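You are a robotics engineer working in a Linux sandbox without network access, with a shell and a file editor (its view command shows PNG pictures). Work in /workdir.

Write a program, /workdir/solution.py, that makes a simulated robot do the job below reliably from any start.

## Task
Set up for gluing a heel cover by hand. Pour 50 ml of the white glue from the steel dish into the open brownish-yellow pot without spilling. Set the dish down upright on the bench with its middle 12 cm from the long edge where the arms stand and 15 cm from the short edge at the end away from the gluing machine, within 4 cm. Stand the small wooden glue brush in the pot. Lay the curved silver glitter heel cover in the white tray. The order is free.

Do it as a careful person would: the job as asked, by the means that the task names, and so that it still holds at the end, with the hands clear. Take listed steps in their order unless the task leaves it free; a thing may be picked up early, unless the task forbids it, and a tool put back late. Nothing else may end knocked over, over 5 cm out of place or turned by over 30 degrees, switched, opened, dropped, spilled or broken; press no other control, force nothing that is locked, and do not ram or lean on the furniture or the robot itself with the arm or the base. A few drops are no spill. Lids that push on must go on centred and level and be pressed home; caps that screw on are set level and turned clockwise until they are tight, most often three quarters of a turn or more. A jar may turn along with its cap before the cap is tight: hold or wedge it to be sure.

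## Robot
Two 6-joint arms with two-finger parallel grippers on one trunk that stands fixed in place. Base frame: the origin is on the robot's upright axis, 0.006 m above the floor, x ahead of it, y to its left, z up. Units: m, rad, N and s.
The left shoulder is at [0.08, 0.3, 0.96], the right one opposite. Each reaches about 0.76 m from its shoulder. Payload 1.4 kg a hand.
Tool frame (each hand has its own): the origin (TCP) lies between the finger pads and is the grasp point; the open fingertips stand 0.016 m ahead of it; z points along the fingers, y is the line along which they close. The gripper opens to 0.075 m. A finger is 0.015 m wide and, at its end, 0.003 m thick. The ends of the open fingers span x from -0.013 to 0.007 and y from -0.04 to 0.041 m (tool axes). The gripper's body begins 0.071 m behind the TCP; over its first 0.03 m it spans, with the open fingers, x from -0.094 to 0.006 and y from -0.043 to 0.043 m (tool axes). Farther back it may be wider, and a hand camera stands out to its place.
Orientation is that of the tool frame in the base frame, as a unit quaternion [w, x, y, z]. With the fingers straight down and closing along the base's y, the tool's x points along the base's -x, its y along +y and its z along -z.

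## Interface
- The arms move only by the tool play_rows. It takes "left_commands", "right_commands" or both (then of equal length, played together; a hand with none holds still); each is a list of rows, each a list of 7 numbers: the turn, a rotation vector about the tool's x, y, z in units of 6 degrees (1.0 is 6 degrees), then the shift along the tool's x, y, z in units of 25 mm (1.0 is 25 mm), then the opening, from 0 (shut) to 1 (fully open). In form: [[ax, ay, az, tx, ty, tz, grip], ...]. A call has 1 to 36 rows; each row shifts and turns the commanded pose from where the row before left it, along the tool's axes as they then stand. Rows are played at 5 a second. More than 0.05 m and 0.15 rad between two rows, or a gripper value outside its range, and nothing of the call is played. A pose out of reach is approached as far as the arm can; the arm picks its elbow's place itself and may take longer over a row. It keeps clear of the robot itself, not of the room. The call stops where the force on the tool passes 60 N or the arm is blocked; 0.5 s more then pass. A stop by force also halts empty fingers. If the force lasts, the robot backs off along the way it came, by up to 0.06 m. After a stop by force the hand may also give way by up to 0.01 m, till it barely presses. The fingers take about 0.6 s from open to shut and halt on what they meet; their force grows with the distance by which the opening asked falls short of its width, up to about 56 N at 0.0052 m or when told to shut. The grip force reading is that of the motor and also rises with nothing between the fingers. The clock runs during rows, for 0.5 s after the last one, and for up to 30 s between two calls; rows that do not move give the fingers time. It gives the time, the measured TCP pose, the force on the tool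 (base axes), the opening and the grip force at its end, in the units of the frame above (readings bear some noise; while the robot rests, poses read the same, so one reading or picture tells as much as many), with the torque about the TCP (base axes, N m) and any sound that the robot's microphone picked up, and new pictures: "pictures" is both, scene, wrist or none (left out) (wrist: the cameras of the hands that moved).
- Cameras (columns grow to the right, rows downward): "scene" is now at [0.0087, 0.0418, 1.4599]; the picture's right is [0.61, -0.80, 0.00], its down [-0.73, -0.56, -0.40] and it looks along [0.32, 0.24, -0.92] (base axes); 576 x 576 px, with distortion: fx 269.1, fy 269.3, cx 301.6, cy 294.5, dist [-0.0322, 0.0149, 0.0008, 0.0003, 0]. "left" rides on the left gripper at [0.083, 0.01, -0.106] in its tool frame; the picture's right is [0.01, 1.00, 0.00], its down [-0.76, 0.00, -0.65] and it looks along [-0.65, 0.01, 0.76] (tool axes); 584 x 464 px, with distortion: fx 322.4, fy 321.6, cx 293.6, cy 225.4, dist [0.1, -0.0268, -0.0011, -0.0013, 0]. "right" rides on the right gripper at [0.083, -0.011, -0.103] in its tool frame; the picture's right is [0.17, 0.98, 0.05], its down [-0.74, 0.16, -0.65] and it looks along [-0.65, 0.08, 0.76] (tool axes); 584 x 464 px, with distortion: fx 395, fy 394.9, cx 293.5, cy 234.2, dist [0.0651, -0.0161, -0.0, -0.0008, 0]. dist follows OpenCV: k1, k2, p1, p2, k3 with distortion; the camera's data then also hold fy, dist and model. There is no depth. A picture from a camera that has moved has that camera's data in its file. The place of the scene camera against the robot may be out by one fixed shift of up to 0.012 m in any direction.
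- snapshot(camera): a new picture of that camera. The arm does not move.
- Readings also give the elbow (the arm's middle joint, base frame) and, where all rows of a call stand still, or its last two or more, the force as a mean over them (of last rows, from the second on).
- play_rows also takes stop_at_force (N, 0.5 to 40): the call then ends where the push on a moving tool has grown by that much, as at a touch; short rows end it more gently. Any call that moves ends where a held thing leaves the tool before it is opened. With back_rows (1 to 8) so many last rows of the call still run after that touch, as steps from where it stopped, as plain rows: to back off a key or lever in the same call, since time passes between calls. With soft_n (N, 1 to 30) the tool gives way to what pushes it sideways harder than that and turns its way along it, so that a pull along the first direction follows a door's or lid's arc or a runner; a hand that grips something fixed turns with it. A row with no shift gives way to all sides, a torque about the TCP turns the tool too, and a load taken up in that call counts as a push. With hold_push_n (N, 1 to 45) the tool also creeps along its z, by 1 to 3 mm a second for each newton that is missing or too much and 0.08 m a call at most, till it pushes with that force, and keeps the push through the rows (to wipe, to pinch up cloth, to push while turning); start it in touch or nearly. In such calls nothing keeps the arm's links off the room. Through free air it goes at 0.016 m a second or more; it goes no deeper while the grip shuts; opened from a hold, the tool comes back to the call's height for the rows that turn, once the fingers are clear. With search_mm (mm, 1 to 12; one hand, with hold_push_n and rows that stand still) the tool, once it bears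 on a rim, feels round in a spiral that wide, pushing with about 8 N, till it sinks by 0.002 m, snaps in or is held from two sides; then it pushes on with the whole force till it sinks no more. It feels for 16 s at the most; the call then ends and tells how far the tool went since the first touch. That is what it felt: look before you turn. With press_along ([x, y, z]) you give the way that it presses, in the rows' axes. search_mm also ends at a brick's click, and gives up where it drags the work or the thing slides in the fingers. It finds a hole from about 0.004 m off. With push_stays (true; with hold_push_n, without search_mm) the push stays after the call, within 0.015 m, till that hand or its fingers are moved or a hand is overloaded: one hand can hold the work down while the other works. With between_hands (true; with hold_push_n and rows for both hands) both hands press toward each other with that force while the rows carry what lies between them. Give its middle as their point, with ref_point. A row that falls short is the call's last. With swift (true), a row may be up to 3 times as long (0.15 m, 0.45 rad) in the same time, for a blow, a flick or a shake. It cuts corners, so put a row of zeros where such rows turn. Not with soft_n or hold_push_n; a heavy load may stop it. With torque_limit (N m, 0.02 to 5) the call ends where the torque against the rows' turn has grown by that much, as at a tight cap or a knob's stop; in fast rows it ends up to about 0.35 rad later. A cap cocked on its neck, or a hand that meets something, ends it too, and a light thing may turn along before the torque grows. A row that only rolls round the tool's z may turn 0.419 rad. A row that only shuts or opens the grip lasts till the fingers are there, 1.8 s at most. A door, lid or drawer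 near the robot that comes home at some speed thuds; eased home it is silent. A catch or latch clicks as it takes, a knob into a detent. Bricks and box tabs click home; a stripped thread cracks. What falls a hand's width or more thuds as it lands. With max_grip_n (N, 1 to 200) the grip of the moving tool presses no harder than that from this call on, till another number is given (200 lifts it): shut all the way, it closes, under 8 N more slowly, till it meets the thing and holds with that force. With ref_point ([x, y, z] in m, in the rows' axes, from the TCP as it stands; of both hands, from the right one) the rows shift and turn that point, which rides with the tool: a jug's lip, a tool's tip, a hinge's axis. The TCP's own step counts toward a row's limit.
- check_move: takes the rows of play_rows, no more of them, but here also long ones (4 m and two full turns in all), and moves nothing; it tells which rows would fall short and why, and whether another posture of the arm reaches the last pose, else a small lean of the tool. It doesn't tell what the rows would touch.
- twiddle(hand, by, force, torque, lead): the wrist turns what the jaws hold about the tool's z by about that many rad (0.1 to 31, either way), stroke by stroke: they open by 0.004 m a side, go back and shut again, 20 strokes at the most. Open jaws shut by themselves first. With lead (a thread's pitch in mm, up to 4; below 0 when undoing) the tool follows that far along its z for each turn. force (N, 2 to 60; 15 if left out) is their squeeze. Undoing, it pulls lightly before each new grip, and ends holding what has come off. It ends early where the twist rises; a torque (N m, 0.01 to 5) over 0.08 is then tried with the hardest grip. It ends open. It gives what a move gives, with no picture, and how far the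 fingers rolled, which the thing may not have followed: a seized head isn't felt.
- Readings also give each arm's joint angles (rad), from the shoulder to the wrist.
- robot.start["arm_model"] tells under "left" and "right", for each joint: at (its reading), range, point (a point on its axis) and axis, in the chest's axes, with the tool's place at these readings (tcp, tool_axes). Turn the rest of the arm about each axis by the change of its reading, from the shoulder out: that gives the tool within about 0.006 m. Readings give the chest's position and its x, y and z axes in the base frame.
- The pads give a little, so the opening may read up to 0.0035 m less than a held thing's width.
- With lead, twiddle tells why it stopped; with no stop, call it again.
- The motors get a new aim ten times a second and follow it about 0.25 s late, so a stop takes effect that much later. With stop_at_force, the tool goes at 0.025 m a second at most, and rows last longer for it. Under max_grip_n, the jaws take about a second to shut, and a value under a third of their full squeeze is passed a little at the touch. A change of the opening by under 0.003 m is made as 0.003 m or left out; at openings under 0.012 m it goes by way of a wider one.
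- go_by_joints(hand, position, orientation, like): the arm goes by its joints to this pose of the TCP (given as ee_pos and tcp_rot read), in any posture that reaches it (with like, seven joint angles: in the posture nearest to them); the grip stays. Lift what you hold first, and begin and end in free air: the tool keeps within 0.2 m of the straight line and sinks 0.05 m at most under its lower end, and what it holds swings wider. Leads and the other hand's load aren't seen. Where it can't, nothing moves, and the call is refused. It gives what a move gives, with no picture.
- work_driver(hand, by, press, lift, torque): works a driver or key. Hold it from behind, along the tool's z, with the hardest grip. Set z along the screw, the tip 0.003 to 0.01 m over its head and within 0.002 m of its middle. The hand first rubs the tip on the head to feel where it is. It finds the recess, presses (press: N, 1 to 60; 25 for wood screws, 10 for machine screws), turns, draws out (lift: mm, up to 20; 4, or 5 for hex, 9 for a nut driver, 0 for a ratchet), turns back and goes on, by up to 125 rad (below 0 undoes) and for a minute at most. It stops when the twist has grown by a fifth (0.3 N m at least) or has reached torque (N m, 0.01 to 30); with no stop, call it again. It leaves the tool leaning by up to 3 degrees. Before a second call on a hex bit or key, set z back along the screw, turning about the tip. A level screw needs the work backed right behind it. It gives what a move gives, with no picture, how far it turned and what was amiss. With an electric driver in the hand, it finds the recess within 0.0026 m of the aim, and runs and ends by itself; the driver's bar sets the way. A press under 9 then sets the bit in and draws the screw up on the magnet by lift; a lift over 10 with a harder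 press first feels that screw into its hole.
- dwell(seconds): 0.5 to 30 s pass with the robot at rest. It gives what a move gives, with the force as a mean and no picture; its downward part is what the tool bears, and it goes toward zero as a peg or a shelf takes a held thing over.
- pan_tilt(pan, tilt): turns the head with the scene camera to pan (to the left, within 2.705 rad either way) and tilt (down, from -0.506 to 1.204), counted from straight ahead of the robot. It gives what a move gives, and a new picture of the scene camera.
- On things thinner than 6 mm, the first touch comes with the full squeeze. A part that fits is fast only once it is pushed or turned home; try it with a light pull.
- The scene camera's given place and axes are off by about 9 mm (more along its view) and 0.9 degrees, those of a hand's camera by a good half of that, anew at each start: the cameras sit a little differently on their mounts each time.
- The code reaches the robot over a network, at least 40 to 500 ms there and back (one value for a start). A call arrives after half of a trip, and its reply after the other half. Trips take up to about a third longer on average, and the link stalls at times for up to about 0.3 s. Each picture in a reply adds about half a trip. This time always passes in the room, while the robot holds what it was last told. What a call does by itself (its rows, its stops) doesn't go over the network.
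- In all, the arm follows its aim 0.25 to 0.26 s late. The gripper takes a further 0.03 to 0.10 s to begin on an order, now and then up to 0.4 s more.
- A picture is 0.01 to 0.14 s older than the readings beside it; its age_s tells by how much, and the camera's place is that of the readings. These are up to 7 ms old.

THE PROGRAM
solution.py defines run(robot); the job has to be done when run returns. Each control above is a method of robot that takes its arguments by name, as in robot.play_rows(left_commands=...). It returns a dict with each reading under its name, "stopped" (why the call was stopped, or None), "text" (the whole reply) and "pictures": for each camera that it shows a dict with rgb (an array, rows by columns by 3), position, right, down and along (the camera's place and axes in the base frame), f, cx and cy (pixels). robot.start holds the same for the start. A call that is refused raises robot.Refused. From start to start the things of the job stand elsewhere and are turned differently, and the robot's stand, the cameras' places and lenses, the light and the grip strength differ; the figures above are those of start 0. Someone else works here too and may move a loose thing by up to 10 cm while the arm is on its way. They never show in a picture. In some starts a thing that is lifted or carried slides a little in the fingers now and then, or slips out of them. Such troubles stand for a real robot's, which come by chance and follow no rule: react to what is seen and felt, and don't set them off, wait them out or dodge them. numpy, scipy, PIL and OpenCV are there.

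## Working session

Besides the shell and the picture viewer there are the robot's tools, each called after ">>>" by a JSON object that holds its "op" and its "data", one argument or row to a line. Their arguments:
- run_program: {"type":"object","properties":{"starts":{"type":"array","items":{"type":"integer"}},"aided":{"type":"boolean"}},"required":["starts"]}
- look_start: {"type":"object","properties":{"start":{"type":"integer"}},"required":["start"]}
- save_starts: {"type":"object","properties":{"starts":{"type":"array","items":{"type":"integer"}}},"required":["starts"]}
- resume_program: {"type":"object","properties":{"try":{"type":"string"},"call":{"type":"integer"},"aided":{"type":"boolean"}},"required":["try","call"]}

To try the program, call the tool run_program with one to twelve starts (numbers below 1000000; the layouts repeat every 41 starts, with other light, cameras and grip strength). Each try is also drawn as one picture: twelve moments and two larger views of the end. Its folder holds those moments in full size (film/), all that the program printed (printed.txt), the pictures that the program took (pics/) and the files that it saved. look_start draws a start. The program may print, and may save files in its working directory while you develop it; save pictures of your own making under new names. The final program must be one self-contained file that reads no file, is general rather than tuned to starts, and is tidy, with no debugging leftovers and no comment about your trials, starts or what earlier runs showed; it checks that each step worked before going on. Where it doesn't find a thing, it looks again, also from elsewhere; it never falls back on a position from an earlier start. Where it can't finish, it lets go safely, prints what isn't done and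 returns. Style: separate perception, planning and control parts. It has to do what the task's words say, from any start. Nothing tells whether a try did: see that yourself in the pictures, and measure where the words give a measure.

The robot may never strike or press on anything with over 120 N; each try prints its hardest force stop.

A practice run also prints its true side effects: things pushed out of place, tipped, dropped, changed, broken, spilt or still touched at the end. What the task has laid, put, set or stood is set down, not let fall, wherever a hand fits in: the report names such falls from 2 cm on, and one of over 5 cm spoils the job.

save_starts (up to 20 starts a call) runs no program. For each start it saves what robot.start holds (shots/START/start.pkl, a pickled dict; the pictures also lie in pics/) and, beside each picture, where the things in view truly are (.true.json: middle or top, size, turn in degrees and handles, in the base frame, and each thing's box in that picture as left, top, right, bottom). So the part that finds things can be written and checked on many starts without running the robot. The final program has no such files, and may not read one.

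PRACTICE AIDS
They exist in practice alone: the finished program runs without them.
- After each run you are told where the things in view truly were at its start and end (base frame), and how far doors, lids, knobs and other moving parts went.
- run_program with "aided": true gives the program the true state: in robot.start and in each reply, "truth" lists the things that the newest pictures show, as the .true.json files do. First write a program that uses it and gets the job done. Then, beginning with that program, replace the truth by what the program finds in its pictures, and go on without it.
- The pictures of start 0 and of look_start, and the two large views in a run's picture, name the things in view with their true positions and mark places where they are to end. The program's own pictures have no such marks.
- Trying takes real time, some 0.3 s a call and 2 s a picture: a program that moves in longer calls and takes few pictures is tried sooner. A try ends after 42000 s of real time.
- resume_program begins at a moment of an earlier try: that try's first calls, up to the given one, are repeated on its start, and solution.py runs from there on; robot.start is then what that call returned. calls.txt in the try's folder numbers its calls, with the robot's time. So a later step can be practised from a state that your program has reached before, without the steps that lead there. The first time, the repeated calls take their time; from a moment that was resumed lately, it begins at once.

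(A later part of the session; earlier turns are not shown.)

```bash
cd /workdir && cat src/40_kin.py src/50_room.py
```

```text
# =============================================================================
# Planning
# =============================================================================
class Kinematics:
    """Closed-form kinematics of one arm.

    Its angles are: swing, shoulder, elbow, wrist pitch, wrist yaw and roll.
    """

    def __init__(self, model, chest):
        used = [0, 1, 3, 4, 5, 6]
        point = np.array(model["point"])[used] + chest
        axis = np.array(model["axis"])[used]
        tool = Pose(np.array(model["tcp"]) + chest, np.array(model["tool_axes"]).T)
        wrist = point[4] + axis[4] * ((point[5] - point[4]) @ axis[4])
        self.base = np.r_[point[0, :2], point[1, 2]]
        self.lengths = [apart(point[0], point[1]), np.linalg.norm(point[2] - point[1]),
                        np.linalg.norm(point[3] - point[2]), np.linalg.norm(wrist - point[3])]
        self.wrist = tool.to_local(wrist)
        now = self.angles(tool)
        link = turn_z(now[0]) @ turn_y(now[1:4].sum())
        own_axes = [UP, link[:, 1], link[:, 1], link[:, 1], link[:, 0], tool.R[:, 2]]
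        sign = np.sign((axis * own_axes).sum(1))
        room = np.array(model["range"])[used] - np.array(model["at"])[used, None]
        self.low, self.high = np.sort(now[:, None] + sign[:, None] * room, axis=1).T
        self.low[2] = 0.2       # the elbow stays bent

    def angles(self, tool):
        offset, upper, fore, link = self.lengths
        x, y, z = tool.p + tool.R @ self.wrist - self.base
        swing = math.atan2(y, x)
        axes = turn_z(-swing) @ tool.R
        pitch = math.atan2(axes[0, 2], axes[2, 2]) % (2 * math.pi)
        out, rise = math.hypot(x, y) - offset - link * math.sin(pitch), z - link * math.cos(pitch)
        cosine = (out * out + rise * rise - upper ** 2 - fore ** 2) / (2 * upper * fore)
        if abs(cosine) > 1:
            return None
        elbow = math.acos(cosine)
        shoulder = math.atan2(out, rise) - math.atan2(fore * math.sin(elbow), upper + fore * cosine)
        return np.array([swing, shoulder, elbow, pitch - shoulder - elbow,
                         -math.asin(min(1.0, max(-1.0, axes[1, 2]))), math.atan2(axes[1, 0], axes[1, 1])])

    def joints(self, angles):
        """Where the shoulder, the elbow and the two wrist joints are."""
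        slopes = np.r_[math.pi / 2, np.cumsum(angles[1:4])]
        out, rise = np.cumsum(self.lengths * np.sin(slopes)), np.cumsum(self.lengths * np.cos(slopes))
        return self.base + out[:, None] * heading(angles[0]) + rise[:, None] * UP

    def tool(self, angles):
        axes = turn_z(angles[0]) @ turn_y(angles[1:4].sum()) @ turn_x(angles[4]) @ turn_z(angles[5])
        return Pose(self.joints(angles)[-1] - axes @ self.wrist, axes)

    def slack(self, tool):
        """How far (rad) the joint nearest its end is from it; below 0 if out of reach."""
        angles = self.angles(tool)
        return -1.0 if angles is None else min((angles - self.low).min(), (self.high - angles).min())


class ArmModel:
    """An arm's reach and bulk, and what has been learnt about the errors of its readings."""

    # Sections of a finger: z, x from, x to, thickness.
    FINGER = np.array([(0.016, -0.001, 0.007, 0.003), (-0.010, -0.016, 0.003, 0.012),
                       (-0.040, -0.042, -0.004, 0.028), (-0.071, -0.075, -0.011, 0.044)])

    def __init__(self, kinematics, camera):
        self.kinematics = kinematics
        self.mount = camera.pose            # the hand camera in the tool's frame, as given
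        top = camera.rays([camera.lens[0, 2], 12])[0]
        self.sight_limit = math.atan2(-top[0], top[2])      # the picture's top, from the tool's z
        self.camera_shift = np.zeros(3)     # the error of that place
        self.droop = np.zeros(3)            # read against true orientation, in the arm's plane

    def error(self, tool):
        swing = bearing(tool.to_world(self.kinematics.wrist) - self.kinematics.base)
        return turn(turn_z(swing) @ self.droop)

    def as_read(self, tool):
        return Pose(tool.p, self.error(tool) @ tool.R)

    def as_true(self, tool):
        return Pose(tool.p, self.error(tool).T @ tool.R)

    def learn_upright(self, tool, seen_up):
        """Correct the droop from how a plumb line appears with the tool at this pose."""
        swing = bearing(tool.to_world(self.kinematics.wrist) - self.kinematics.base)
        self.droop = self.droop + turn_z(-swing) @ turn_vector(turn_onto(UP, seen_up))

    def camera(self, tool):
        return tool @ self.mount.shifted(self.camera_shift)

    def slack(self, tool):
        return self.kinematics.slack(self.as_read(tool))

    def outward(self, point):
        return bearing(point - self.kinematics.base)

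    def hand_hulls(self, opening, margin=0.002):
        """Convex parts that cover the fingers and the gripper's body (tool axes)."""
        hulls = [np.array(list(itertools.product((-0.094, 0.012), (-0.09, 0.09), (-0.064, -0.10))))]
        for side in (-1, 1):
            for pair in zip(self.FINGER, self.FINGER[1:]):
                hulls.append(np.array([(x, side * (opening / 2 + y), z + margin) for z, a, b, thick in pair
                                       for x in (a - margin, b + margin) for y in (-margin, thick + margin)]))
        return hulls

    def hand_balls(self, opening):
        """Balls (x, y, z, radius in tool axes) that cover the hand but for the fingers' ends."""
        balls = [(-0.044, 0, -0.125, 0.036), (*(self.mount.p - self.mount.R[:, 2] * 0.01), 0.026),
                 (0.035, 0, -0.105, 0.018)]
        for side in (-1, 1):
            balls += [(-0.014, side * (opening / 2 + 0.008), -0.026, 0.014),
                      (-0.032, side * (opening / 2 + 0.018), -0.055, 0.023)]
            balls += [(x, side * 0.028, -0.087, 0.021) for x in (-0.078, -0.044, -0.010)]
        return np.array(balls)

    def balls(self, tool, opening):
        """Balls that cover the hand and the arm (base frame)."""
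        hand = self.hand_balls(opening)
        hand[:, :3] = tool.to_world(hand[:, :3])
        angles = self.kinematics.angles(self.as_read(tool))
        if angles is None:
            return hand
        shoulder, elbow, pitch, wrist = self.kinematics.joints(angles)
        arm = np.vstack([np.linspace(shoulder, elbow, 6)[3:], np.linspace(elbow, pitch, 6)[1:], [wrist]])
        return np.vstack([hand, np.c_[arm, np.full(len(arm), 0.048)]])


# ---- the room and free moves ------------------------------------------------
TRUNK = np.array([(-0.07, -0.42, 0.70), (0.175, 0.42, 0.90)])
# Boxes in the bench's frame at scale 1: the top, then what stands on the mat, the machine, the shelves.
BENCH_BOXES = np.array([[(-1.5, 0.0, -0.8), (0.0, 1.0, 0.0)], [(-1.5, 0.23, 0.0), (0.0, 1.0, 0.025)],
                        [(-0.2, 0.27, 0.0), (0.0, 1.0, 0.045)], [(-1.5, 0.27, 0.0), (-0.55, 1.0, 0.09)],
                        [(-1.5, 0.45, 0.0), (0.0, 1.0, 0.13)], [(-0.3, 0.45, 0.0), (0.0, 1.0, 0.25)],
                        [(-1.5, 0.45, 0.0), (-1.15, 1.0, 0.40)], [(0.2, 0.0, -0.8), (0.8, 1.0, 0.8)]])


def box_distance(points, box):
    beyond = np.maximum(box[0] - points, points - box[1])
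    return np.linalg.norm(np.maximum(beyond, 0), axis=-1) + np.minimum(beyond.max(-1), 0)


def as_balls(points, radius):
    return np.c_[points, np.broadcast_to(radius, len(points))]


def ball_distance(points, balls):
    return (np.linalg.norm(points[:, None] - balls[:, :3], axis=2) - balls[:, 3]).min(1)


def share_in_sight(eye, points, balls):
    """The share of the points that no ball hides from the eye."""
    rays, centres = unit(points - eye), balls[:, :3] - eye
    along = np.clip(rays @ centres.T, 0, np.linalg.norm(points - eye, axis=1)[:, None])
    return (np.linalg.norm(rays[:, None] * along[..., None] - centres, axis=2) > balls[:, 3]).all(1).mean()


def box_corners(box):
    return np.array(list(itertools.product(*np.transpose(box))))


def vessel_distance(points, vessel):
    """Distance to a vessel, taken as solid."""
    x, y, z = vessel.frame.to_local(points).T
    radius = vessel.radius + vessel.flare * np.clip(z, -vessel.height, 0)
    beyond = np.c_[np.hypot(x, y) - radius, np.maximum(z, -vessel.height - z)]
    return np.linalg.norm(np.maximum(beyond, 0), axis=1) + np.minimum(beyond.max(1), 0)


class Room:
    """What an arm has to keep clear of: the bench, the things on it by name, and the other arm."""

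    def __init__(self, bench, places, balls):
        self.bench, self.tray, self.balls = bench, places.get(TRAY.name), balls
        self.vessels = [place for place in places.values() if isinstance(place, Vessel)]
        if BRUSH.name in places:
            line = np.linspace(-0.45, 0.45, 7)[:, None] * [BRUSH_LENGTH, 0, 0]
            self.balls = np.vstack([balls, as_balls(places[BRUSH.name].to_world(line), 0.007)])

    def clearance(self, balls):
        points = balls[:, :3]
        gaps = [box_distance(points, TRUNK), ball_distance(points, self.balls)]
        gaps += [vessel_distance(points, vessel) for vessel in self.vessels]
        if self.bench is None:
            gaps.append(points[:, 2] - BENCH_HEIGHT - 0.16)
        else:
            local = self.bench.frame.to_local(points)[:, None]
            gaps.append(box_distance(local, BENCH_BOXES.swapaxes(0, 1) * self.bench.scale).min(1))
        if self.tray is not None:
            local = self.tray.to_local(points)
            aside = box_distance(local[:, :2], np.outer([-0.5, 0.5], TRAY_SIZE[:2] * self.bench.scale))
            gaps.append(np.hypot(aside, np.maximum(local[:, 2], 0)))
        return (np.min(gaps, axis=0) - balls[:, 3]).min()


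def straight(start, end):
    """Closely spaced poses on the straight way between two."""
    distance, angle = start.gap(end)
    count = int(max(distance / 0.02, angle / 0.12)) + 1
    return [start.toward(end, share) for share in np.linspace(0, 1, count + 1)]


def tip_balls(opening):
    return np.array([(0.0, side * (opening / 2 + 0.003), 0.006, 0.010) for side in (-1, 1)])


def free_gap(model, room, tool, opening, load=np.zeros((0, 4))):
    """The clearance of the whole arm, with its fingertips and a load (balls in tool axes)."""
    ends = np.vstack([tip_balls(opening), load])
    return room.clearance(np.vstack([model.balls(tool, opening), np.c_[tool.to_world(ends[:, :3]), ends[:, 3]]]))


def plan_route(model, room, start, goal, opening, load=np.zeros((0, 4))):
    """A way through free air by the joints, arched over whatever is in between."""
    first, last = (model.kinematics.angles(model.as_read(pose)) for pose in (start, goal))
    if first is None or last is None:
        raise Trouble("a pose is out of reach")
    shares = np.linspace(0, 1, int(abs(last - first).max() / 0.08) + 6)
    ends = [min(free_gap(model, room, pose, opening, load) - 0.003, 0.03) for pose in (start, goal)]
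    wanted = np.interp(shares, [0, 0.3, 0.7, 1], [ends[0], 0.03, 0.03, ends[1]])
    if start.gap(goal)[0] < 0.05:
        wanted = np.minimum(wanted, min(ends))
    routes = []
    for arch in np.arange(0, 0.65, 0.08):
        angles = first + shares[:, None] * (last - first)
        angles[:, 1] -= arch * abs(np.sin(np.pi * shares)) ** 0.6
        poses = [model.as_true(model.kinematics.tool(a)) for a in angles]
        spare = min(free_gap(model, room, pose, opening, load) - least for pose, least in zip(poses, wanted))
        if spare >= 0:
            return poses[1:-1] + [goal]
        routes.append((spare, poses[1:-1] + [goal]))
    spare, poses = max(routes, key=lambda route: route[0])
    if spare < -0.02:
        raise Trouble("no clear way for the arm")
    return poses


def hand_axes(outward, pitch=0.0, roll=0.0):
    """Fingers down with the camera toward the shoulder, then leant outward and rolled."""
    return turn_z(outward) @ turn_y(-pitch) @ FINGERS_DOWN @ turn_z(roll)


def plan_rest(model):
    """Where an arm waits, high and out of the head camera's way."""
    swing, out = (0.4, 0.29) if model.kinematics.base[1] > 0 else (-0.95, 0.30)
    return Pose(model.kinematics.base + heading(swing) * out + UP * 0.06, hand_axes(swing, 0.15))


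def plan_look(model, room, target, distance, radius, facing=None):
    """A pose whose camera shows a thing past the fingers, if it can with its back to `facing`."""
    outward = model.outward(target)
    slant = max(radians(22), model.sight_limit + math.asin(radius / distance))
    offset = model.mount.p + distance * np.array([-math.sin(slant), 0, math.cos(slant)])
    liked = 0.0 if facing is None else math.remainder(outward - facing, math.pi)
    options = itertools.product(np.arange(-0.2, 1.2, 0.1), liked + np.arange(-8, 9) * 0.25)
    for pitch, roll in sorted(options, key=lambda o: abs(o[0]) + 0.6 * abs(o[1] - liked)):
        axes = hand_axes(outward, pitch, roll)
        tool = Pose(target - axes @ offset, axes)
        if model.slack(tool) > 0.1 and free_gap(model, room, tool, FULL_OPENING) > 0.03:
            return tool
    raise Trouble("no pose to look from")
```

```bash
cd /workdir && cat src/60_plans.py src/70_arm.py src/80_scene.py
```

```text
# ---- grasps and placings ----------------------------------------------------
def reaches(model, *poses):
    return all(model.slack(pose) > 0.07 for pose in poses)


def tightness(gap, ample):
    """A cost that grows as a clearance shrinks below an ample one."""
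    return max(0.0, 1 - gap / ample) ** 2


def lifted(model, pose, height):
    """The pose raised, and drawn toward the shoulder as far as its reach demands, or None."""
    inward = -heading(model.outward(pose.p))
    options = (pose.shifted(UP * height + inward * height * share) for share in (0, 0.15, 0.3))
    return next((option for option in options if reaches(model, option)), None)


def cheapest(options):
    return min(options, key=lambda option: option[0], default=None)


Transfer = namedtuple("Transfer", "cost grasp release")

# The cover is pinched up into a fold, with both fingertips pressing on it.
FOLD_OPENING = 0.060
FOLD_PRESS = 0.032      # how far the command goes beyond the touch
FOLD_LIFT = 0.11
FOLD_POINT = np.array([0.002, 0.0, TIP_AHEAD])


def fold_pose(cover, flip, pitch, lean=0.0):
    axes = cover.R @ turn_z(flip + math.pi / 2) @ turn_x(lean) @ turn_y(-pitch) @ FINGERS_DOWN
    return Pose(cover.to_world([0, -0.003, 0]) - axes @ FOLD_POINT, axes)


def plan_laying(model, room, tray, flip, pitch):
    """The cost and tool pose for laying the held cover along the tray, or None."""
    options = []
    for end, skew, more, lean in itertools.product((0, math.pi), (0, -0.15, 0.15), np.arange(-2, 3) * 0.17,
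                                                   (0, -0.12, 0.12)):
        cover = tray @ Pose(UP * (0.004 - TRAY_SIZE[2]) * room.bench.scale, turn_z(end + skew))
        tool = fold_pose(cover.shifted(cover.R[:, 1] * 0.012), flip, pitch + more, lean)
        if reaches(model, tool.raised(-0.015), tool.raised(0.05)) and lifted(model, tool, FOLD_LIFT):
            gap = room.clearance(model.balls(tool, FOLD_OPENING))
            if gap > 0.003:
                options.append((abs(more) + 2 * abs(lean) + 2 * abs(skew) + 3 * tightness(gap, 0.018), tool))
    return cheapest(options)


def plan_cover(model, room, cover, tray):
    """How an arm best takes the cover to the tray, or None."""
    options = []
    for flip, pitch in itertools.product((0, math.pi), np.arange(-1, 5) * 0.17):
        grasp = fold_pose(cover, flip, pitch)
        if reaches(model, grasp.raised(-FOLD_PRESS - 0.015), grasp, grasp.raised(0.045)) \
                and lifted(model, grasp, FOLD_LIFT):
            gap = room.clearance(model.balls(grasp, FOLD_OPENING))
            laying = gap > 0.002 and plan_laying(model, room, tray, flip, pitch)
            if laying:
                cost = laying[0] + 1.5 * abs(pitch) + 3 * tightness(gap, 0.018) + tightness(model.slack(grasp), 0.3)
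                options.append(Transfer(cost, grasp, laying[1]))
    return cheapest(options)


# The brush is taken near its handle's end, with the fingers slanted toward its head.
BRUSH_OPENING = 0.026
BRUSH_HOLD = 0.016      # from the handle's end


def brush_load(in_hand, scale):
    return as_balls(in_hand.to_world(np.outer([0, 0.22, 0.42], [BRUSH_LENGTH * scale, 0, 0])), 0.011)


def plan_standing(model, room, pot, in_hand):
    """The cost and tool pose for standing the held brush in the pot, or None."""
    options = []
    floor = pot.centre - UP * POT.depth * pot.scale
    slants = [(0.0, 0.0)] + list(itertools.product((0.15, 0.28), np.arange(8) * math.pi / 4))
    for spin, (slant, side), drop in itertools.product(np.arange(18) * math.pi / 9, slants, (0.003, 0.010)):
        axes = turn(heading(side) * slant) @ turn_z(spin) @ turn_y(math.pi / 2)
        brush = Pose(floor + UP * (drop - axes[2, 0] * BRUSH_LENGTH * pot.scale / 2) - axes[:, 0] * FLAT * 0.01, axes)
        tool = brush @ in_hand.inverse()
        if reaches(model, tool, tool.raised(pot.height + 0.015)):
            gap = room.clearance(model.balls(tool, BRUSH_OPENING))
            if gap > 0.002:
                options.append((3 * tightness(gap, 0.014) + 40 * drop + abs(slant - 0.15)
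                                + tightness(model.slack(tool), 0.3), tool))
    return cheapest(options)


def brush_grasps(model, room, brush):
    """The costs and tool poses of the ways to take the brush, best first."""
    options = []
    hold = brush.to_world([BRUSH_HOLD - BRUSH_LENGTH * room.bench.scale / 2, 0, -BRUSH_RADIUS])
    for flip, slant, lean in itertools.product((0, math.pi), np.arange(-1, 5) * 0.2, (0, -0.15, 0.15, -0.28, 0.28)):
        axes = brush.R @ turn_x(lean) @ turn_y(-slant) @ turn_z(flip) @ FINGERS_DOWN
        grasp = Pose(hold - axes @ [0.001 - 0.006 * axes[2, 0], 0, TIP_AHEAD], axes)
        if reaches(model, grasp.raised(-0.015), grasp, grasp.raised(0.04)) and lifted(model, grasp, 0.1):
            gap = min(room.clearance(model.balls(grasp.raised(z), BRUSH_OPENING)) for z in (0, 0.04))
            if gap > 0.002:
                options.append((3 * tightness(gap, 0.012) + 2 * abs(lean) + 0.5 * abs(slant - 0.6), grasp))
    return sorted(options, key=lambda option: option[0])


def plan_brush(model, room, brush, pot):
    """How to take the brush to the pot, or None."""
    options = []
    for cost, grasp in brush_grasps(model, room, brush):
        if options and cost + 0.15 > cheapest(options).cost:
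            break
        standing = plan_standing(model, room, pot, grasp.inverse() @ brush)
        if standing:
            options.append(Transfer(cost + standing[0], grasp, standing[1]))
    return cheapest(options)


# The dish is held by its wall, above the glue, and tipped over the far side of its rim.
WALL_OPENING = 0.028
WALL_POINT = np.array([0.0, 0.0, 0.008])
GLUE_HEAD = 0.0028      # how high glue stands over the lip without running
LIP_BEYOND = 0.010      # the lip's place past the pot's middle, as glue runs back under it
POUR_GAP = 0.008        # between the dish's foot and the pot's rim

Pour = namedtuple("Pour", "cost lip bearing")    # the lip's way from the dish's middle, in tool axes
DishPlan = namedtuple("DishPlan", "cost grasp pour")


def tilt_keeping(dish, ml):
    """The tilt at which so much glue stays in the dish."""
    most = radians(72)
    if dish.capacity(most, GLUE_HEAD) > ml:
        return most
    return brentq(lambda tilt: dish.capacity(tilt, GLUE_HEAD) - ml, 0.0, most, xtol=1e-3)


def wall_grasp(dish, side, pitch, flip):
    slope = math.atan(dish.flare)
    axes = turn_z(side) @ turn_y(slope) @ turn_z(flip + math.pi / 2) @ turn_y(-pitch) @ FINGERS_DOWN
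    overlap = 0.008 * math.cos(pitch) + 0.007 * abs(math.sin(pitch))
    depth = np.clip(dish.level * dish.scale - 0.005, 0.011, 0.017) - overlap
    return Pose(dish.wall(side, depth / dish.scale) - axes @ WALL_POINT, axes)


def backed_off(grasp, by):
    """A pose on the way along which the fingers come onto the dish's wall."""
    return grasp.shifted(unit(UP - grasp.R[:, 1] * grasp.R[2, 1] - grasp.R[:, 2] * 0.7) * by)


def pour_pose(in_hand, pour, pot, tilt):
    """The tool pose that holds the dish at a tilt with its lip over the pot."""
    across = unit(np.cross(in_hand.axis, pour.lip))
    out = np.cross(across, in_hand.axis)
    lip = Pose(in_hand.centre + out * in_hand.radius, np.c_[out, across, in_hand.axis])
    under = max(in_hand.height * (math.cos(tilt) - in_hand.flare * math.sin(tilt)), 0.008)
    place = pot.centre + heading(pour.bearing) * LIP_BEYOND + UP * (under + POUR_GAP)
    return Pose(place, turn_z(pour.bearing) @ turn_y(tilt)) @ lip.inverse()


def plan_pour(model, room, in_hand, pot, tilt, eye):
    """Over which side of the dish and in which direction to pour, in sight of an eye, or None."""
    options = []
    opposite = unit(in_hand.centre - WALL_POINT)
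    for aside, toward in itertools.product(np.arange(-3, 4) * 0.4, np.arange(24) * math.pi / 12):
        pour = Pour(0.0, turn(in_hand.axis * aside) @ opposite, toward)
        poses = [pour_pose(in_hand, pour, pot, angle) for angle in np.linspace(tilt + 0.12, 0, 4)]
        if min(map(model.slack, poses + [poses[-1].raised(0.03)])) < 0.12:
            continue
        bodies = [model.balls(pose, 0.0) for pose in poses]
        gap = min(map(room.clearance, bodies))
        if gap > 0.012:
            seen = min(share_in_sight(eye, np.vstack([pot.hull(count=8), in_hand.carried(pose).hull(count=8)]), body)
                       for pose, body in zip(poses, bodies))
            options.append(pour._replace(cost=0.25 * abs(aside) + 2 * (1 - seen) + 2 * tightness(gap, 0.035)
                                         + 2 * tightness(min(map(model.slack, poses)), 0.4)))
    return cheapest(options)


def level_carry(in_hand, start, end):
    """Tool poses that take the dish's middle along a straight line."""
    middle = Pose(in_hand.centre, np.eye(3))
    return [pose @ middle.inverse() for pose in straight(start @ middle, end @ middle)[1:]]


def plan_set_down(model, room, in_hand, tool, spot):
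    """The cost and tool pose for standing the held dish at a spot or close by, or None."""
    options = []
    level = turn_onto(tool.R @ in_hand.axis, UP) @ tool.R
    shifts = [np.zeros(3)] + [heading(a * math.pi / 4) * by for a in range(8) for by in (0.01, 0.02)]
    for shift in shifts:
        centre = spot + shift + UP * in_hand.height
        rim = in_hand.but(centre=centre, axis=UP).wall(np.arange(12)[:, None] * math.pi / 6, [0, 0.028])
        free = room.clearance(as_balls(rim.reshape(-1, 3), 0.0))
        cost = 60 * np.linalg.norm(shift) + 3 * tightness(free, 0.011)
        if free < 0.002 or options and cost > cheapest(options)[0]:
            continue
        for spin in np.arange(-6, 7) * 0.25:
            axes = turn_z(spin) @ level
            pose = Pose(centre - axes @ in_hand.centre, axes)
            if reaches(model, pose.raised(-0.012), pose, backed_off(pose, 0.04)) and lifted(model, pose, 0.11):
                gap = room.clearance(model.balls(pose, WALL_OPENING))
                if gap > 0.004:
                    options.append((cost + 0.1 * abs(spin) + 2 * tightness(gap, 0.02)
                                    + tightness(model.slack(pose), 0.3), pose))
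    return cheapest(options)


def plan_dish(model, room, dish, pot, tilt, eye):
    """A grasp of the dish that lets it be poured and set down, or None.  The room is without the dish."""
    grasps = []
    for side, pitch, flip in itertools.product(np.arange(24) * math.pi / 12, np.arange(7) * 0.17, (0, math.pi)):
        grasp = wall_grasp(dish, side, pitch, flip)
        if reaches(model, grasp, backed_off(grasp, 0.08)) and lifted(model, grasp, 0.11):
            gap = min(room.clearance(model.balls(backed_off(grasp, by), WALL_OPENING)) for by in (0, 0.04, 0.08))
            if gap > 0.005:
                grasps.append((0.8 * pitch + 2 * tightness(gap, 0.025) + tightness(model.slack(grasp), 0.3), grasp))
    options = []
    for cost, grasp in sorted(grasps, key=lambda option: option[0]):
        if len(options) >= 8 or options and cost > cheapest(options).cost:
            break
        in_hand = dish.carried(grasp.inverse())
        down = plan_set_down(model, room, in_hand, grasp, room.bench.goal)
        pour = down and plan_pour(model, room, in_hand, pot, tilt, eye)
        if pour:
            options.append(DishPlan(cost + down[0] + pour.cost, grasp, pour))
    return cheapest(options)


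def plan_watch(model, room, pot):
    """A pose from which a hand's camera overlooks the pot and the air above it, out of the way."""
    target, options = pot.centre + UP * 0.01, []
    for distance, pitch, aside in itertools.product((0.36, 0.42, 0.48, 0.55), np.arange(4, 9) * 0.1, (0, -0.2, 0.2)):
        slant = model.sight_limit + math.asin(0.11 / distance)
        axes = hand_axes(model.outward(target) + aside, pitch + radians(25) - slant)
        tool = Pose(target - axes @ (model.mount.p + distance * np.array([-math.sin(slant), 0, math.cos(slant)])), axes)
        if model.slack(tool) > 0.1 and free_gap(model, room, tool, FULL_OPENING) > 0.03:
            options.append((3 * distance + pitch + abs(aside), tool))
    if not options:
        raise Trouble("no pose to watch the pot from")
    return cheapest(options)[1]


# =============================================================================
# Control
# =============================================================================
ROW_TIME, ROW_TURN, ROW_SHIFT, MOST_ROWS = 0.2, radians(6), 0.025, 36


class Link:
    """The robot's controls, with the latest readings kept."""

    def __init__(self, robot):
        self.robot, self.readings = robot, dict(robot.start)

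    def call(self, control, **arguments):
        try:
            reply = getattr(self.robot, control)(**arguments)
        except self.robot.Refused as refusal:
            raise Trouble(f"the robot refused {control}: {refusal}") from refusal
        self.readings.update(reply)
        return reply


def paced(poses, speed, spin):
    """One pose a row along a path, easing in and out of the given top speeds."""
    gaps = [a.gap(b) for a, b in zip(poses, poses[1:])]
    times = np.r_[0, np.cumsum([max(distance / speed, angle / spin, 1e-6) for distance, angle in gaps])]
    count = math.ceil(times[-1] / ROW_TIME + 1.0)
    pace = np.minimum(np.minimum(np.arange(count), np.arange(count)[::-1]) * 0.5 + 0.5, 1.0)
    places = np.interp(np.cumsum(pace) / pace.sum() * times[-1], times, np.arange(len(poses)))
    legs = np.minimum(places.astype(int), len(poses) - 2)
    return [poses[leg].toward(poses[leg + 1], place - leg) for leg, place in zip(legs, places)]


class Arm:
    """Moves one arm through true poses and reads its sensors."""

    def __init__(self, link, side):
        self.link, self.side = link, side
        start = link.readings
        self.aim = self.read_pose           # the commanded pose
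        self.trim = np.zeros(3)             # added to commands, against the joints' friction
        self.grip = self.opening            # the commanded opening
        camera = View(start["pictures"].get(side) or link.call("snapshot", camera=side)["pictures"][side])
        camera.pose = self.aim.inverse() @ camera.pose
        self.model = ArmModel(Kinematics(start["arm_model"][side], np.array(start["chest position"])), camera)
        self.camera_shifts = []

    def reading(self, name):
        return self.link.readings[f"{self.side}_{name}"]

    @property
    def read_pose(self):
        return Pose(np.array(self.reading("ee_pos"), float),
                    Rotation.from_quat(np.roll(self.reading("tcp_rot"), -1)).as_matrix())

    @property
    def pose(self):
        return self.model.as_true(self.read_pose)

    @property
    def goal(self):
        """The true pose that was last asked for."""
        return self.model.as_true(self.aim).shifted(-self.trim)

    @property
    def opening(self):
        return self.reading("grip_width")

    @property
    def balls(self):
        return self.model.balls(self.pose, self.opening)

    def play(self, aims, **options):
        """Send one row for each commanded pose."""
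        for first in range(0, len(aims), MOST_ROWS):
            rows = []
            for aim in aims[first:first + MOST_ROWS]:
                step, self.aim = self.aim.inverse() @ aim, aim
                rows.append(np.r_[turn_vector(step.R) / ROW_TURN, step.p / ROW_SHIFT,
                                  np.clip(self.grip / FULL_OPENING, 0, 1)].tolist())
            reply = self.link.call("play_rows", **{f"{self.side}_commands": rows}, **options)
            if reply["stopped"] or "out of reach" in reply["text"]:
                self.aim, self.trim = self.read_pose, np.zeros(3)
                raise Trouble(f"the {self.side} arm stopped: {reply['stopped'] or 'out of reach'}")

    def follow(self, *paths, speed=0.1, spin=0.5, wait=0.0):
        """Go along paths (each a pose or a list of poses), slowing down between them."""
        aims = [self.aim]
        for path in paths:
            poses = [path] if isinstance(path, Pose) else path
            aims += paced([aims[-1]] + [self.model.as_read(p.shifted(self.trim)) for p in poses], speed, spin)
        if min(map(self.model.kinematics.slack, aims[1:])) < min(self.model.kinematics.slack(self.aim), 0):
            raise Trouble(f"a move is out of the {self.side} arm's reach")
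        self.play(aims[1:] + aims[-1:] * round(wait / ROW_TIME))

    def travel(self, room, goal, load=np.zeros((0, 4))):
        """Go to a pose through free air."""
        route = plan_route(self.model, room, self.goal, goal, max(self.opening, self.grip), load)
        self.trim = np.zeros(3)
        self.follow(route, speed=0.22, spin=0.7)

    def settle(self, within=0.002):
        """Take up what friction has left of the way to the goal."""
        goal = self.goal
        for _ in range(3):
            miss = goal.p - self.pose.p
            if np.linalg.norm(miss) < within or np.linalg.norm(self.trim + miss) > 0.025:
                return
            self.trim = self.trim + 0.85 * miss
            self.follow(goal)

    def set_grip(self, opening, wait=0.4):
        self.grip = opening
        self.play([self.aim] * (1 + round(wait / ROW_TIME)))

    def look(self):
        """A view from the hand's camera, at its true pose and with the hand masked."""
        view = View(self.link.call("snapshot", camera=self.side)["pictures"][self.side])
        view.pose = self.pose @ self.model.mount
        if self.opening > 0.045 and len(self.camera_shifts) < 5:
            shift = camera_offset(view, self.pose, self.opening)
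            if shift is not None:
                self.camera_shifts.append(shift)
                self.model.camera_shift = np.median(self.camera_shifts, axis=0)
        view.pose = self.model.camera(self.pose)
        for hull in self.model.hand_hulls(self.opening):
            view.hide(self.pose.to_world(hull))
        return view


# =============================================================================
# The job
# =============================================================================
HEAD_TURNS = [(-0.2, 1.0), (-0.55, 0.9), (0.2, 1.1)]     # pan and tilt
COVER_MATCH, BRUSH_MATCH, TRAY_MATCH = 0.5, 0.4, 0.45


class Workplace:
    """Keeps what is known of the bench and its things, and looks to keep it true."""

    def __init__(self, link, hand, other):
        self.link, self.hand, self.other = link, hand, other
        self.bench = None
        self.places = {}                    # vessels by their shape, poses of flat things by name
        self.head_shift = np.zeros(3)       # brings the head camera into line with the hand's

    def room(self, without=(), arm=None):
        known = {key: place for key, place in self.places.items() if key not in without}
        still = self.hand if arm is self.other else self.other
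        return Room(self.bench, [known.get(DISH), known.get(POT)], known.get(TRAY.name), still.balls)

    def rest(self, arm):
        arm.travel(self.room(arm=arm), plan_rest(arm.model))

    def head_view(self, pan, tilt):
        view = View(self.link.call("pan_tilt", pan=pan, tilt=tilt)["pictures"]["scene"])
        view.hide(box_corners(TRUNK))
        corners = unit(np.array([c for c in itertools.product((-1, 0, 1), repeat=3) if any(c)]))
        for ball in np.vstack([self.hand.balls, self.other.balls]):
            view.hide(ball[:3] + corners * ball[3])
        view.pose = view.pose.shifted(self.head_shift)
        return view

    def survey(self):
        """Find the bench and the things on it with the head camera."""
        self.rest(self.other)
        self.rest(self.hand)
        for pan, tilt in HEAD_TURNS:
            view = self.head_view(pan, tilt)
            self.bench = self.bench or find_bench(view)
            if self.bench is None:
                continue
            for shape in (DISH, POT):
                vessel = find_vessel(view, self.bench, shape)
                if vessel is not None:
                    self.places[shape] = vessel.but(
                        centre=view.at_height(vessel.centre, self.bench.z + vessel.height), axis=UP)
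            for pattern in (COVER, BRUSH, TRAY):
                self.places[pattern.name] = find_flat(view, self.bench, pattern).pose
            if len(self.places) == 5:
                return
```

```bash
cd /workdir && cat dev/build.sh dev/lib.py dev/shim.py dev/show.py dev/t_plan.py dev/t_park.py dev/t_scene.py
```

```text
#!/bin/bash
cd /workdir; cat src/[0-9]*.py > solution.py
for f in "$@"; do cat dev/$f >> solution.py; done
python -m py_compile solution.py && wc -l solution.py
import glob,pickle,json,sys,time
import numpy as np
np.set_printoptions(precision=4, suppress=True, linewidth=170)
for f in sorted(glob.glob('/workdir/src/[0-9]*.py')): exec(compile(open(f).read(),f,'exec'))
from mont import mont
def toolpose(o,h):
    l=o.get('last',o); q=l[h+'_tcp_rot']
    return Pose(np.array(l[h+'_ee_pos']),Rotation.from_quat([*q[1:],q[0]]).as_matrix())
def truth(s): return {t['name']:t for t in json.load(open(f'/workdir/shots/{s%41}/pics/000_scene.true.json'))['things']}
def load(r): return pickle.load(open(glob.glob(f'/workdir/runs/{r}')[0]+'/log.pkl','rb'))
def draw(view,vs,up=None,k=2,crop=None):
    im=cv2.resize(view.rgb[...,::-1],None,fx=k,fy=k,interpolation=cv2.INTER_CUBIC); P=[]
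    for v in vs:
        if v is None: continue
        e=v.edges(view.pose.p); px,n=v.trace(view,e,up); P.append(px)
        for p,kk in zip(px[::2],e[::2,0]): cv2.circle(im,tuple(((p+.5)*k-.5).round().astype(int)),1,[(0,255,0),(255,0,0),(0,0,255)][int(kk)],-1)
    if crop and P:
        P=np.vstack(P); c=(P.min(0)+P.max(0))/2*k; w=int(np.ptp(P,axis=0).max()*k*1.2); im=cv2.resize(cv2.getRectSubPix(im,(w,w),tuple(map(float,c.round()))),(crop,crop),interpolation=cv2.INTER_AREA)
    elif crop: im=cv2.resize(im,(crop,crop),interpolation=cv2.INTER_AREA)
    return im
def true_bench(s):
    b=truth(s)['bench back strip']; u=-heading(radians(b['yaw']))
    return Bench(Pose(np.array(b['top'])+u*b['size'][0]*(.5+.05/1.32)-np.cross(UP,u)*(b['size'][1]/2+.017),np.c_[u,np.cross(UP,u),UP]),b['size'][0]/1.32)
def poly(im,view,P,col,k=2):
    cv2.polylines(im,[((view.project(P)+.5)*k-.5).round().astype(np.int32)],False,col,1)
def outl(im,view,pat,pose,s,col=(0,255,0),k=2): poly(im,view,pose.to_world(np.c_[pat.outline*s,np.zeros(len(pat.outline))]),col,k)
def true_places(s,T=None):
    T=T or truth(s); b=true_bench(s); P={}
    for sh,nm in ((DISH,'steel glue dish'),(POT,'yellow glue pot')): P[sh.name]=Vessel(sh,b.scale,np.r_[T[nm]['centre'][:2],b.z+sh.height*b.scale],level=.022 if sh is DISH else None)
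    for pat,nm in ((BRUSH,'glue brush'),(TRAY,'white work tray')): P[pat.name]=Pose(np.r_[T[nm]['centre'][:2],b.z+pat.height*b.scale],turn_z(radians(T[nm]['yaw'])))
    c=T['long glitter heel cover']; oc=np.array(c['own_corners']); P[COVER.name]=Pose(np.r_[c['centre'][:2],b.z+.001],turn_z(bearing(oc[2]-oc[1])))
    return b,P

# ---- dev shim ----
import pickle, time, traceback
np.set_printoptions(precision=4, suppress=True, linewidth=170)
class Proxy:
    def __init__(s, robot):
        s._r = robot; s.start = robot.start; s.Refused = robot.Refused; s.log = [('start', dict(robot.start))]; s.T = {}; s.tag = ''
        s.last = dict(robot.start); s.note(robot.start); s.t0 = time.time(); s.extra = {}
    def note(s, o):
        for x in o.get('truth') or []: s.T[x['name']] = x
    def __getattr__(s, name):
        f = getattr(s._r, name)
        def g(**k):
            t = time.time(); o = f(**k); d = dict(o); s.note(o)
            if 'left_ee_pos' in o: s.last = {a: b for a, b in o.items() if a not in ('pictures', 'truth', 'text')}
            d.update(last=s.last, args=k, control=name, wall=(t - s.t0, time.time() - t),
                     stack='/'.join(f.name for f in traceback.extract_stack()[-7:-1]))
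            for a, b in s.extra.items(): d[a] = b()
            s.log.append((s.tag, d)); return o
        return g
    def save(s): pickle.dump(s.log, open('log.pkl', 'wb')); print('wall', round(time.time() - s.t0), 'clock', s.last['clock'], 'calls', len(s.log))
import sys,pickle,re
from mont import mont
L=pickle.load(open(sys.argv[1]+'/log.pkl','rb'))
ims=[];lab=[]
for i,(t,o) in enumerate(L):
    for c,p in (o.get('pictures') or {}).items():
        s=f'{i}:{t}:{c}'
        if re.search(sys.argv[2],s): ims.append(p['rgb'][...,::-1]);lab.append(s)
print(lab)
mont(ims,sys.argv[5] if len(sys.argv)>5 else '/workdir/tmp/a.png',int(sys.argv[3]),float(sys.argv[4]),lab)
from lib import *
from t_park import Fake
what=sys.argv[1]; rng=np.random.default_rng(int(sys.argv[2])) if len(sys.argv)>2 else None
deg=lambda a:int(round(np.degrees(a)))
for s in range(40):
    r=Fake(pickle.load(open(f'../shots/{s}/start.pkl','rb'))); link=Link(r); h=Arm(link,'right').model; l=Arm(link,'left').model
    b,P=true_places(s); t0=time.time()
    if rng:
        k=rng.choice({'cover':[COVER.name,'tray'],'brush':['brush','pot'],'dish':['dish','pot']}[what])
        rad={'dish':.055,'pot':.04,'brush':.04,'tray':.08,COVER.name:.04}
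        for _ in range(200):
            d=heading(rng.uniform(0,7))*rng.uniform(.05,.1); q=P[k].p+d; y=b.frame.to_local(q)[1]
            if .05<y<.21 and all(apart(q,P[n].p)>rad[k]+rad[n]+.005 for n in P if n!=k):
                P[k]=P[k].shifted(d) if isinstance(P[k],Pose) else P[k].but(centre=q); break
    rest={m:m.balls(plan_rest(m),.075) for m in (h,l)}
    lean=lambda p:deg(angle_between(p.R[:,2],-UP))
    if what=='cover':
        out=[]
        for m,o in ((l,h),(h,l)):
            p=plan_cover(m,Room(b,P,rest[o]),P[COVER.name],P['tray']); out.append(p and f'{p.cost:.2f} {lean(p.grasp)} {lean(p.release)}')
    else:
        w=plan_watch(l,Room(b,P,rest[h]),P['pot']); lb=l.balls(w,.075); eye=l.camera(w).p
        if what=='brush':
            P['dish']=P['dish'].but(centre=b.goal+UP*P['dish'].height)
            p=plan_brush(h,Room(b,P,lb),P['brush'],P['pot']); out=p and f'{p.cost:.2f} {lean(p.grasp)} {lean(p.release)}' or ('NONE',len(brush_grasps(h,Room(b,P,lb),P['brush'])))
        else:
            d=P.pop('dish'); room=Room(b,P,lb); p=plan_dish(h,room,d,P['pot'],radians(58),eye)
            out=f"eye {np.linalg.norm(eye-P['pot'].p):.2f} {90-deg(angle_between(eye-P['pot'].p,UP))} goal {apart(b.goal,h.kinematics.base):.2f} "
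            if p:
                ih=d.carried(p.grasp.inverse()); c,dn=plan_set_down(h,room,ih,p.grasp,b.goal)
                out+=f"cost {p.cost:.2f} lean {lean(p.grasp)} side {deg(bearing(p.grasp.p-d.p))} pour {p.pour.cost:.2f} {deg(p.pour.bearing)} aside {deg(angle_between(p.pour.lip,ih.p-WALL_POINT))} off {apart(ih.carried(dn).p,b.goal):.2f}"
            else: out+='NONE'
    print(s,out,round(time.time()-t0,1))
from lib import *
class Fake:
    Refused=KeyError
    def __init__(s,st): s.start=st; s.st=dict(st); s.n=0
    def play_rows(s,**k):
        for h in ('left','right'):
            if h+'_commands' in k:
                P=toolpose(s.st,h)
                for r in k[h+'_commands']:
                    r=np.array(r); assert np.linalg.norm(r[:3])*ROW_TURN<.15 and np.linalg.norm(r[3:6])*ROW_SHIFT<.05,r
                    P=P@Pose(r[3:6]*ROW_SHIFT,turn(r[:3]*ROW_TURN)); s.n+=1
                s.st[h+'_ee_pos']=P.p; s.st[h+'_tcp_rot']=np.roll(Rotation.from_matrix(P.R).as_quat(),1)
        return dict(s.st,stopped=None,text='')
if __name__=='__main__':
  for s in range(40):
    r=Fake(pickle.load(open(f'../shots/{s}/start.pkl','rb'))); link=Link(r); h=Arm(link,'right'); l=Arm(link,'left'); w=Workplace(link,h,l); t0=time.time()
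    try:
        w.rest(l); w.rest(h); n=r.n; T=truth(s); w.bench=b=true_bench(s)
        for sh,nm in ((DISH,'steel glue dish'),(POT,'yellow glue pot')): w.places[sh]=Vessel(sh,b.scale,T[nm]['centre']+UP*sh.height/2)
        out=[]
        for nm,d in [('steel glue dish',.42),('steel glue dish',.21),('white work tray',.36),('long glitter heel cover',.26),('yellow glue pot',.27),('glue brush',.25)]:
            p=plan_look(h.model,w.room(),np.array(T[nm]['centre']),d,.06); h.travel(w.room(),p); out.append(round(np.degrees(angle_between(-UP,p.R[:,2]))))
        print(s,n,r.n,out,round(time.time()-t0,2))
    except Trouble as e: print(s,e)
from lib import *
def views():
    for d in sorted(glob.glob('/workdir/runs/*/log.pkl')):
        s=int(d.split('start')[1].split('/')[0]); L=pickle.load(open(d,'rb'))
        o=[o for t,o in L if t in('scene','survey') and 'scene' in (o.get('pictures') or {})]
        if o: yield d.split('/')[3],s,o[0]['pictures']['scene']
    if len(sys.argv)>1:
      for s in range(40): yield 'shot',s,pickle.load(open(f'../shots/{s}/start.pkl','rb'))['pictures']['scene']
for n,s,p in views():
    T=truth(s); tb=true_bench(s); v=View(p); v.hide(box_corners(TRUNK))
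    if not v.shows(v.project(tb.frame.to_world([(0,0,0),(0,.4,0)]))).all(): continue
    b=find_bench(v)
    if b is None: print(n,s,'none'); continue
    def err(p,q): return (v.at_height(p,q[2])-q)[:2]
    out=f'{n} {s} s {b.scale/tb.scale:.3f} yaw {np.degrees(b.frame.gap(tb.frame)[1]):.1f}'; e0=err(b.frame.p,tb.frame.p)
    for sh,nm in ((DISH,'steel glue dish'),(POT,'yellow glue pot')):
        x=find_vessel(v,b,sh); out+=f' {nm[-4:]} '+(f"{((err(x.centre,T[nm]['centre']+UP*x.height/2)-e0)*1000).round()} {x.support:.2f}" if x else 'NONE')
    for pat,nm in ((COVER,'long glitter heel cover'),(BRUSH,'glue brush'),(TRAY,'white work tray')):
        f=find_flat(v,b,pat); out+=f" {nm[-5:]} {np.linalg.norm(err(f.pose.p,T[nm]['centre'])-e0)*1000:.0f} {f.score:.2f}"
    print(out)
```

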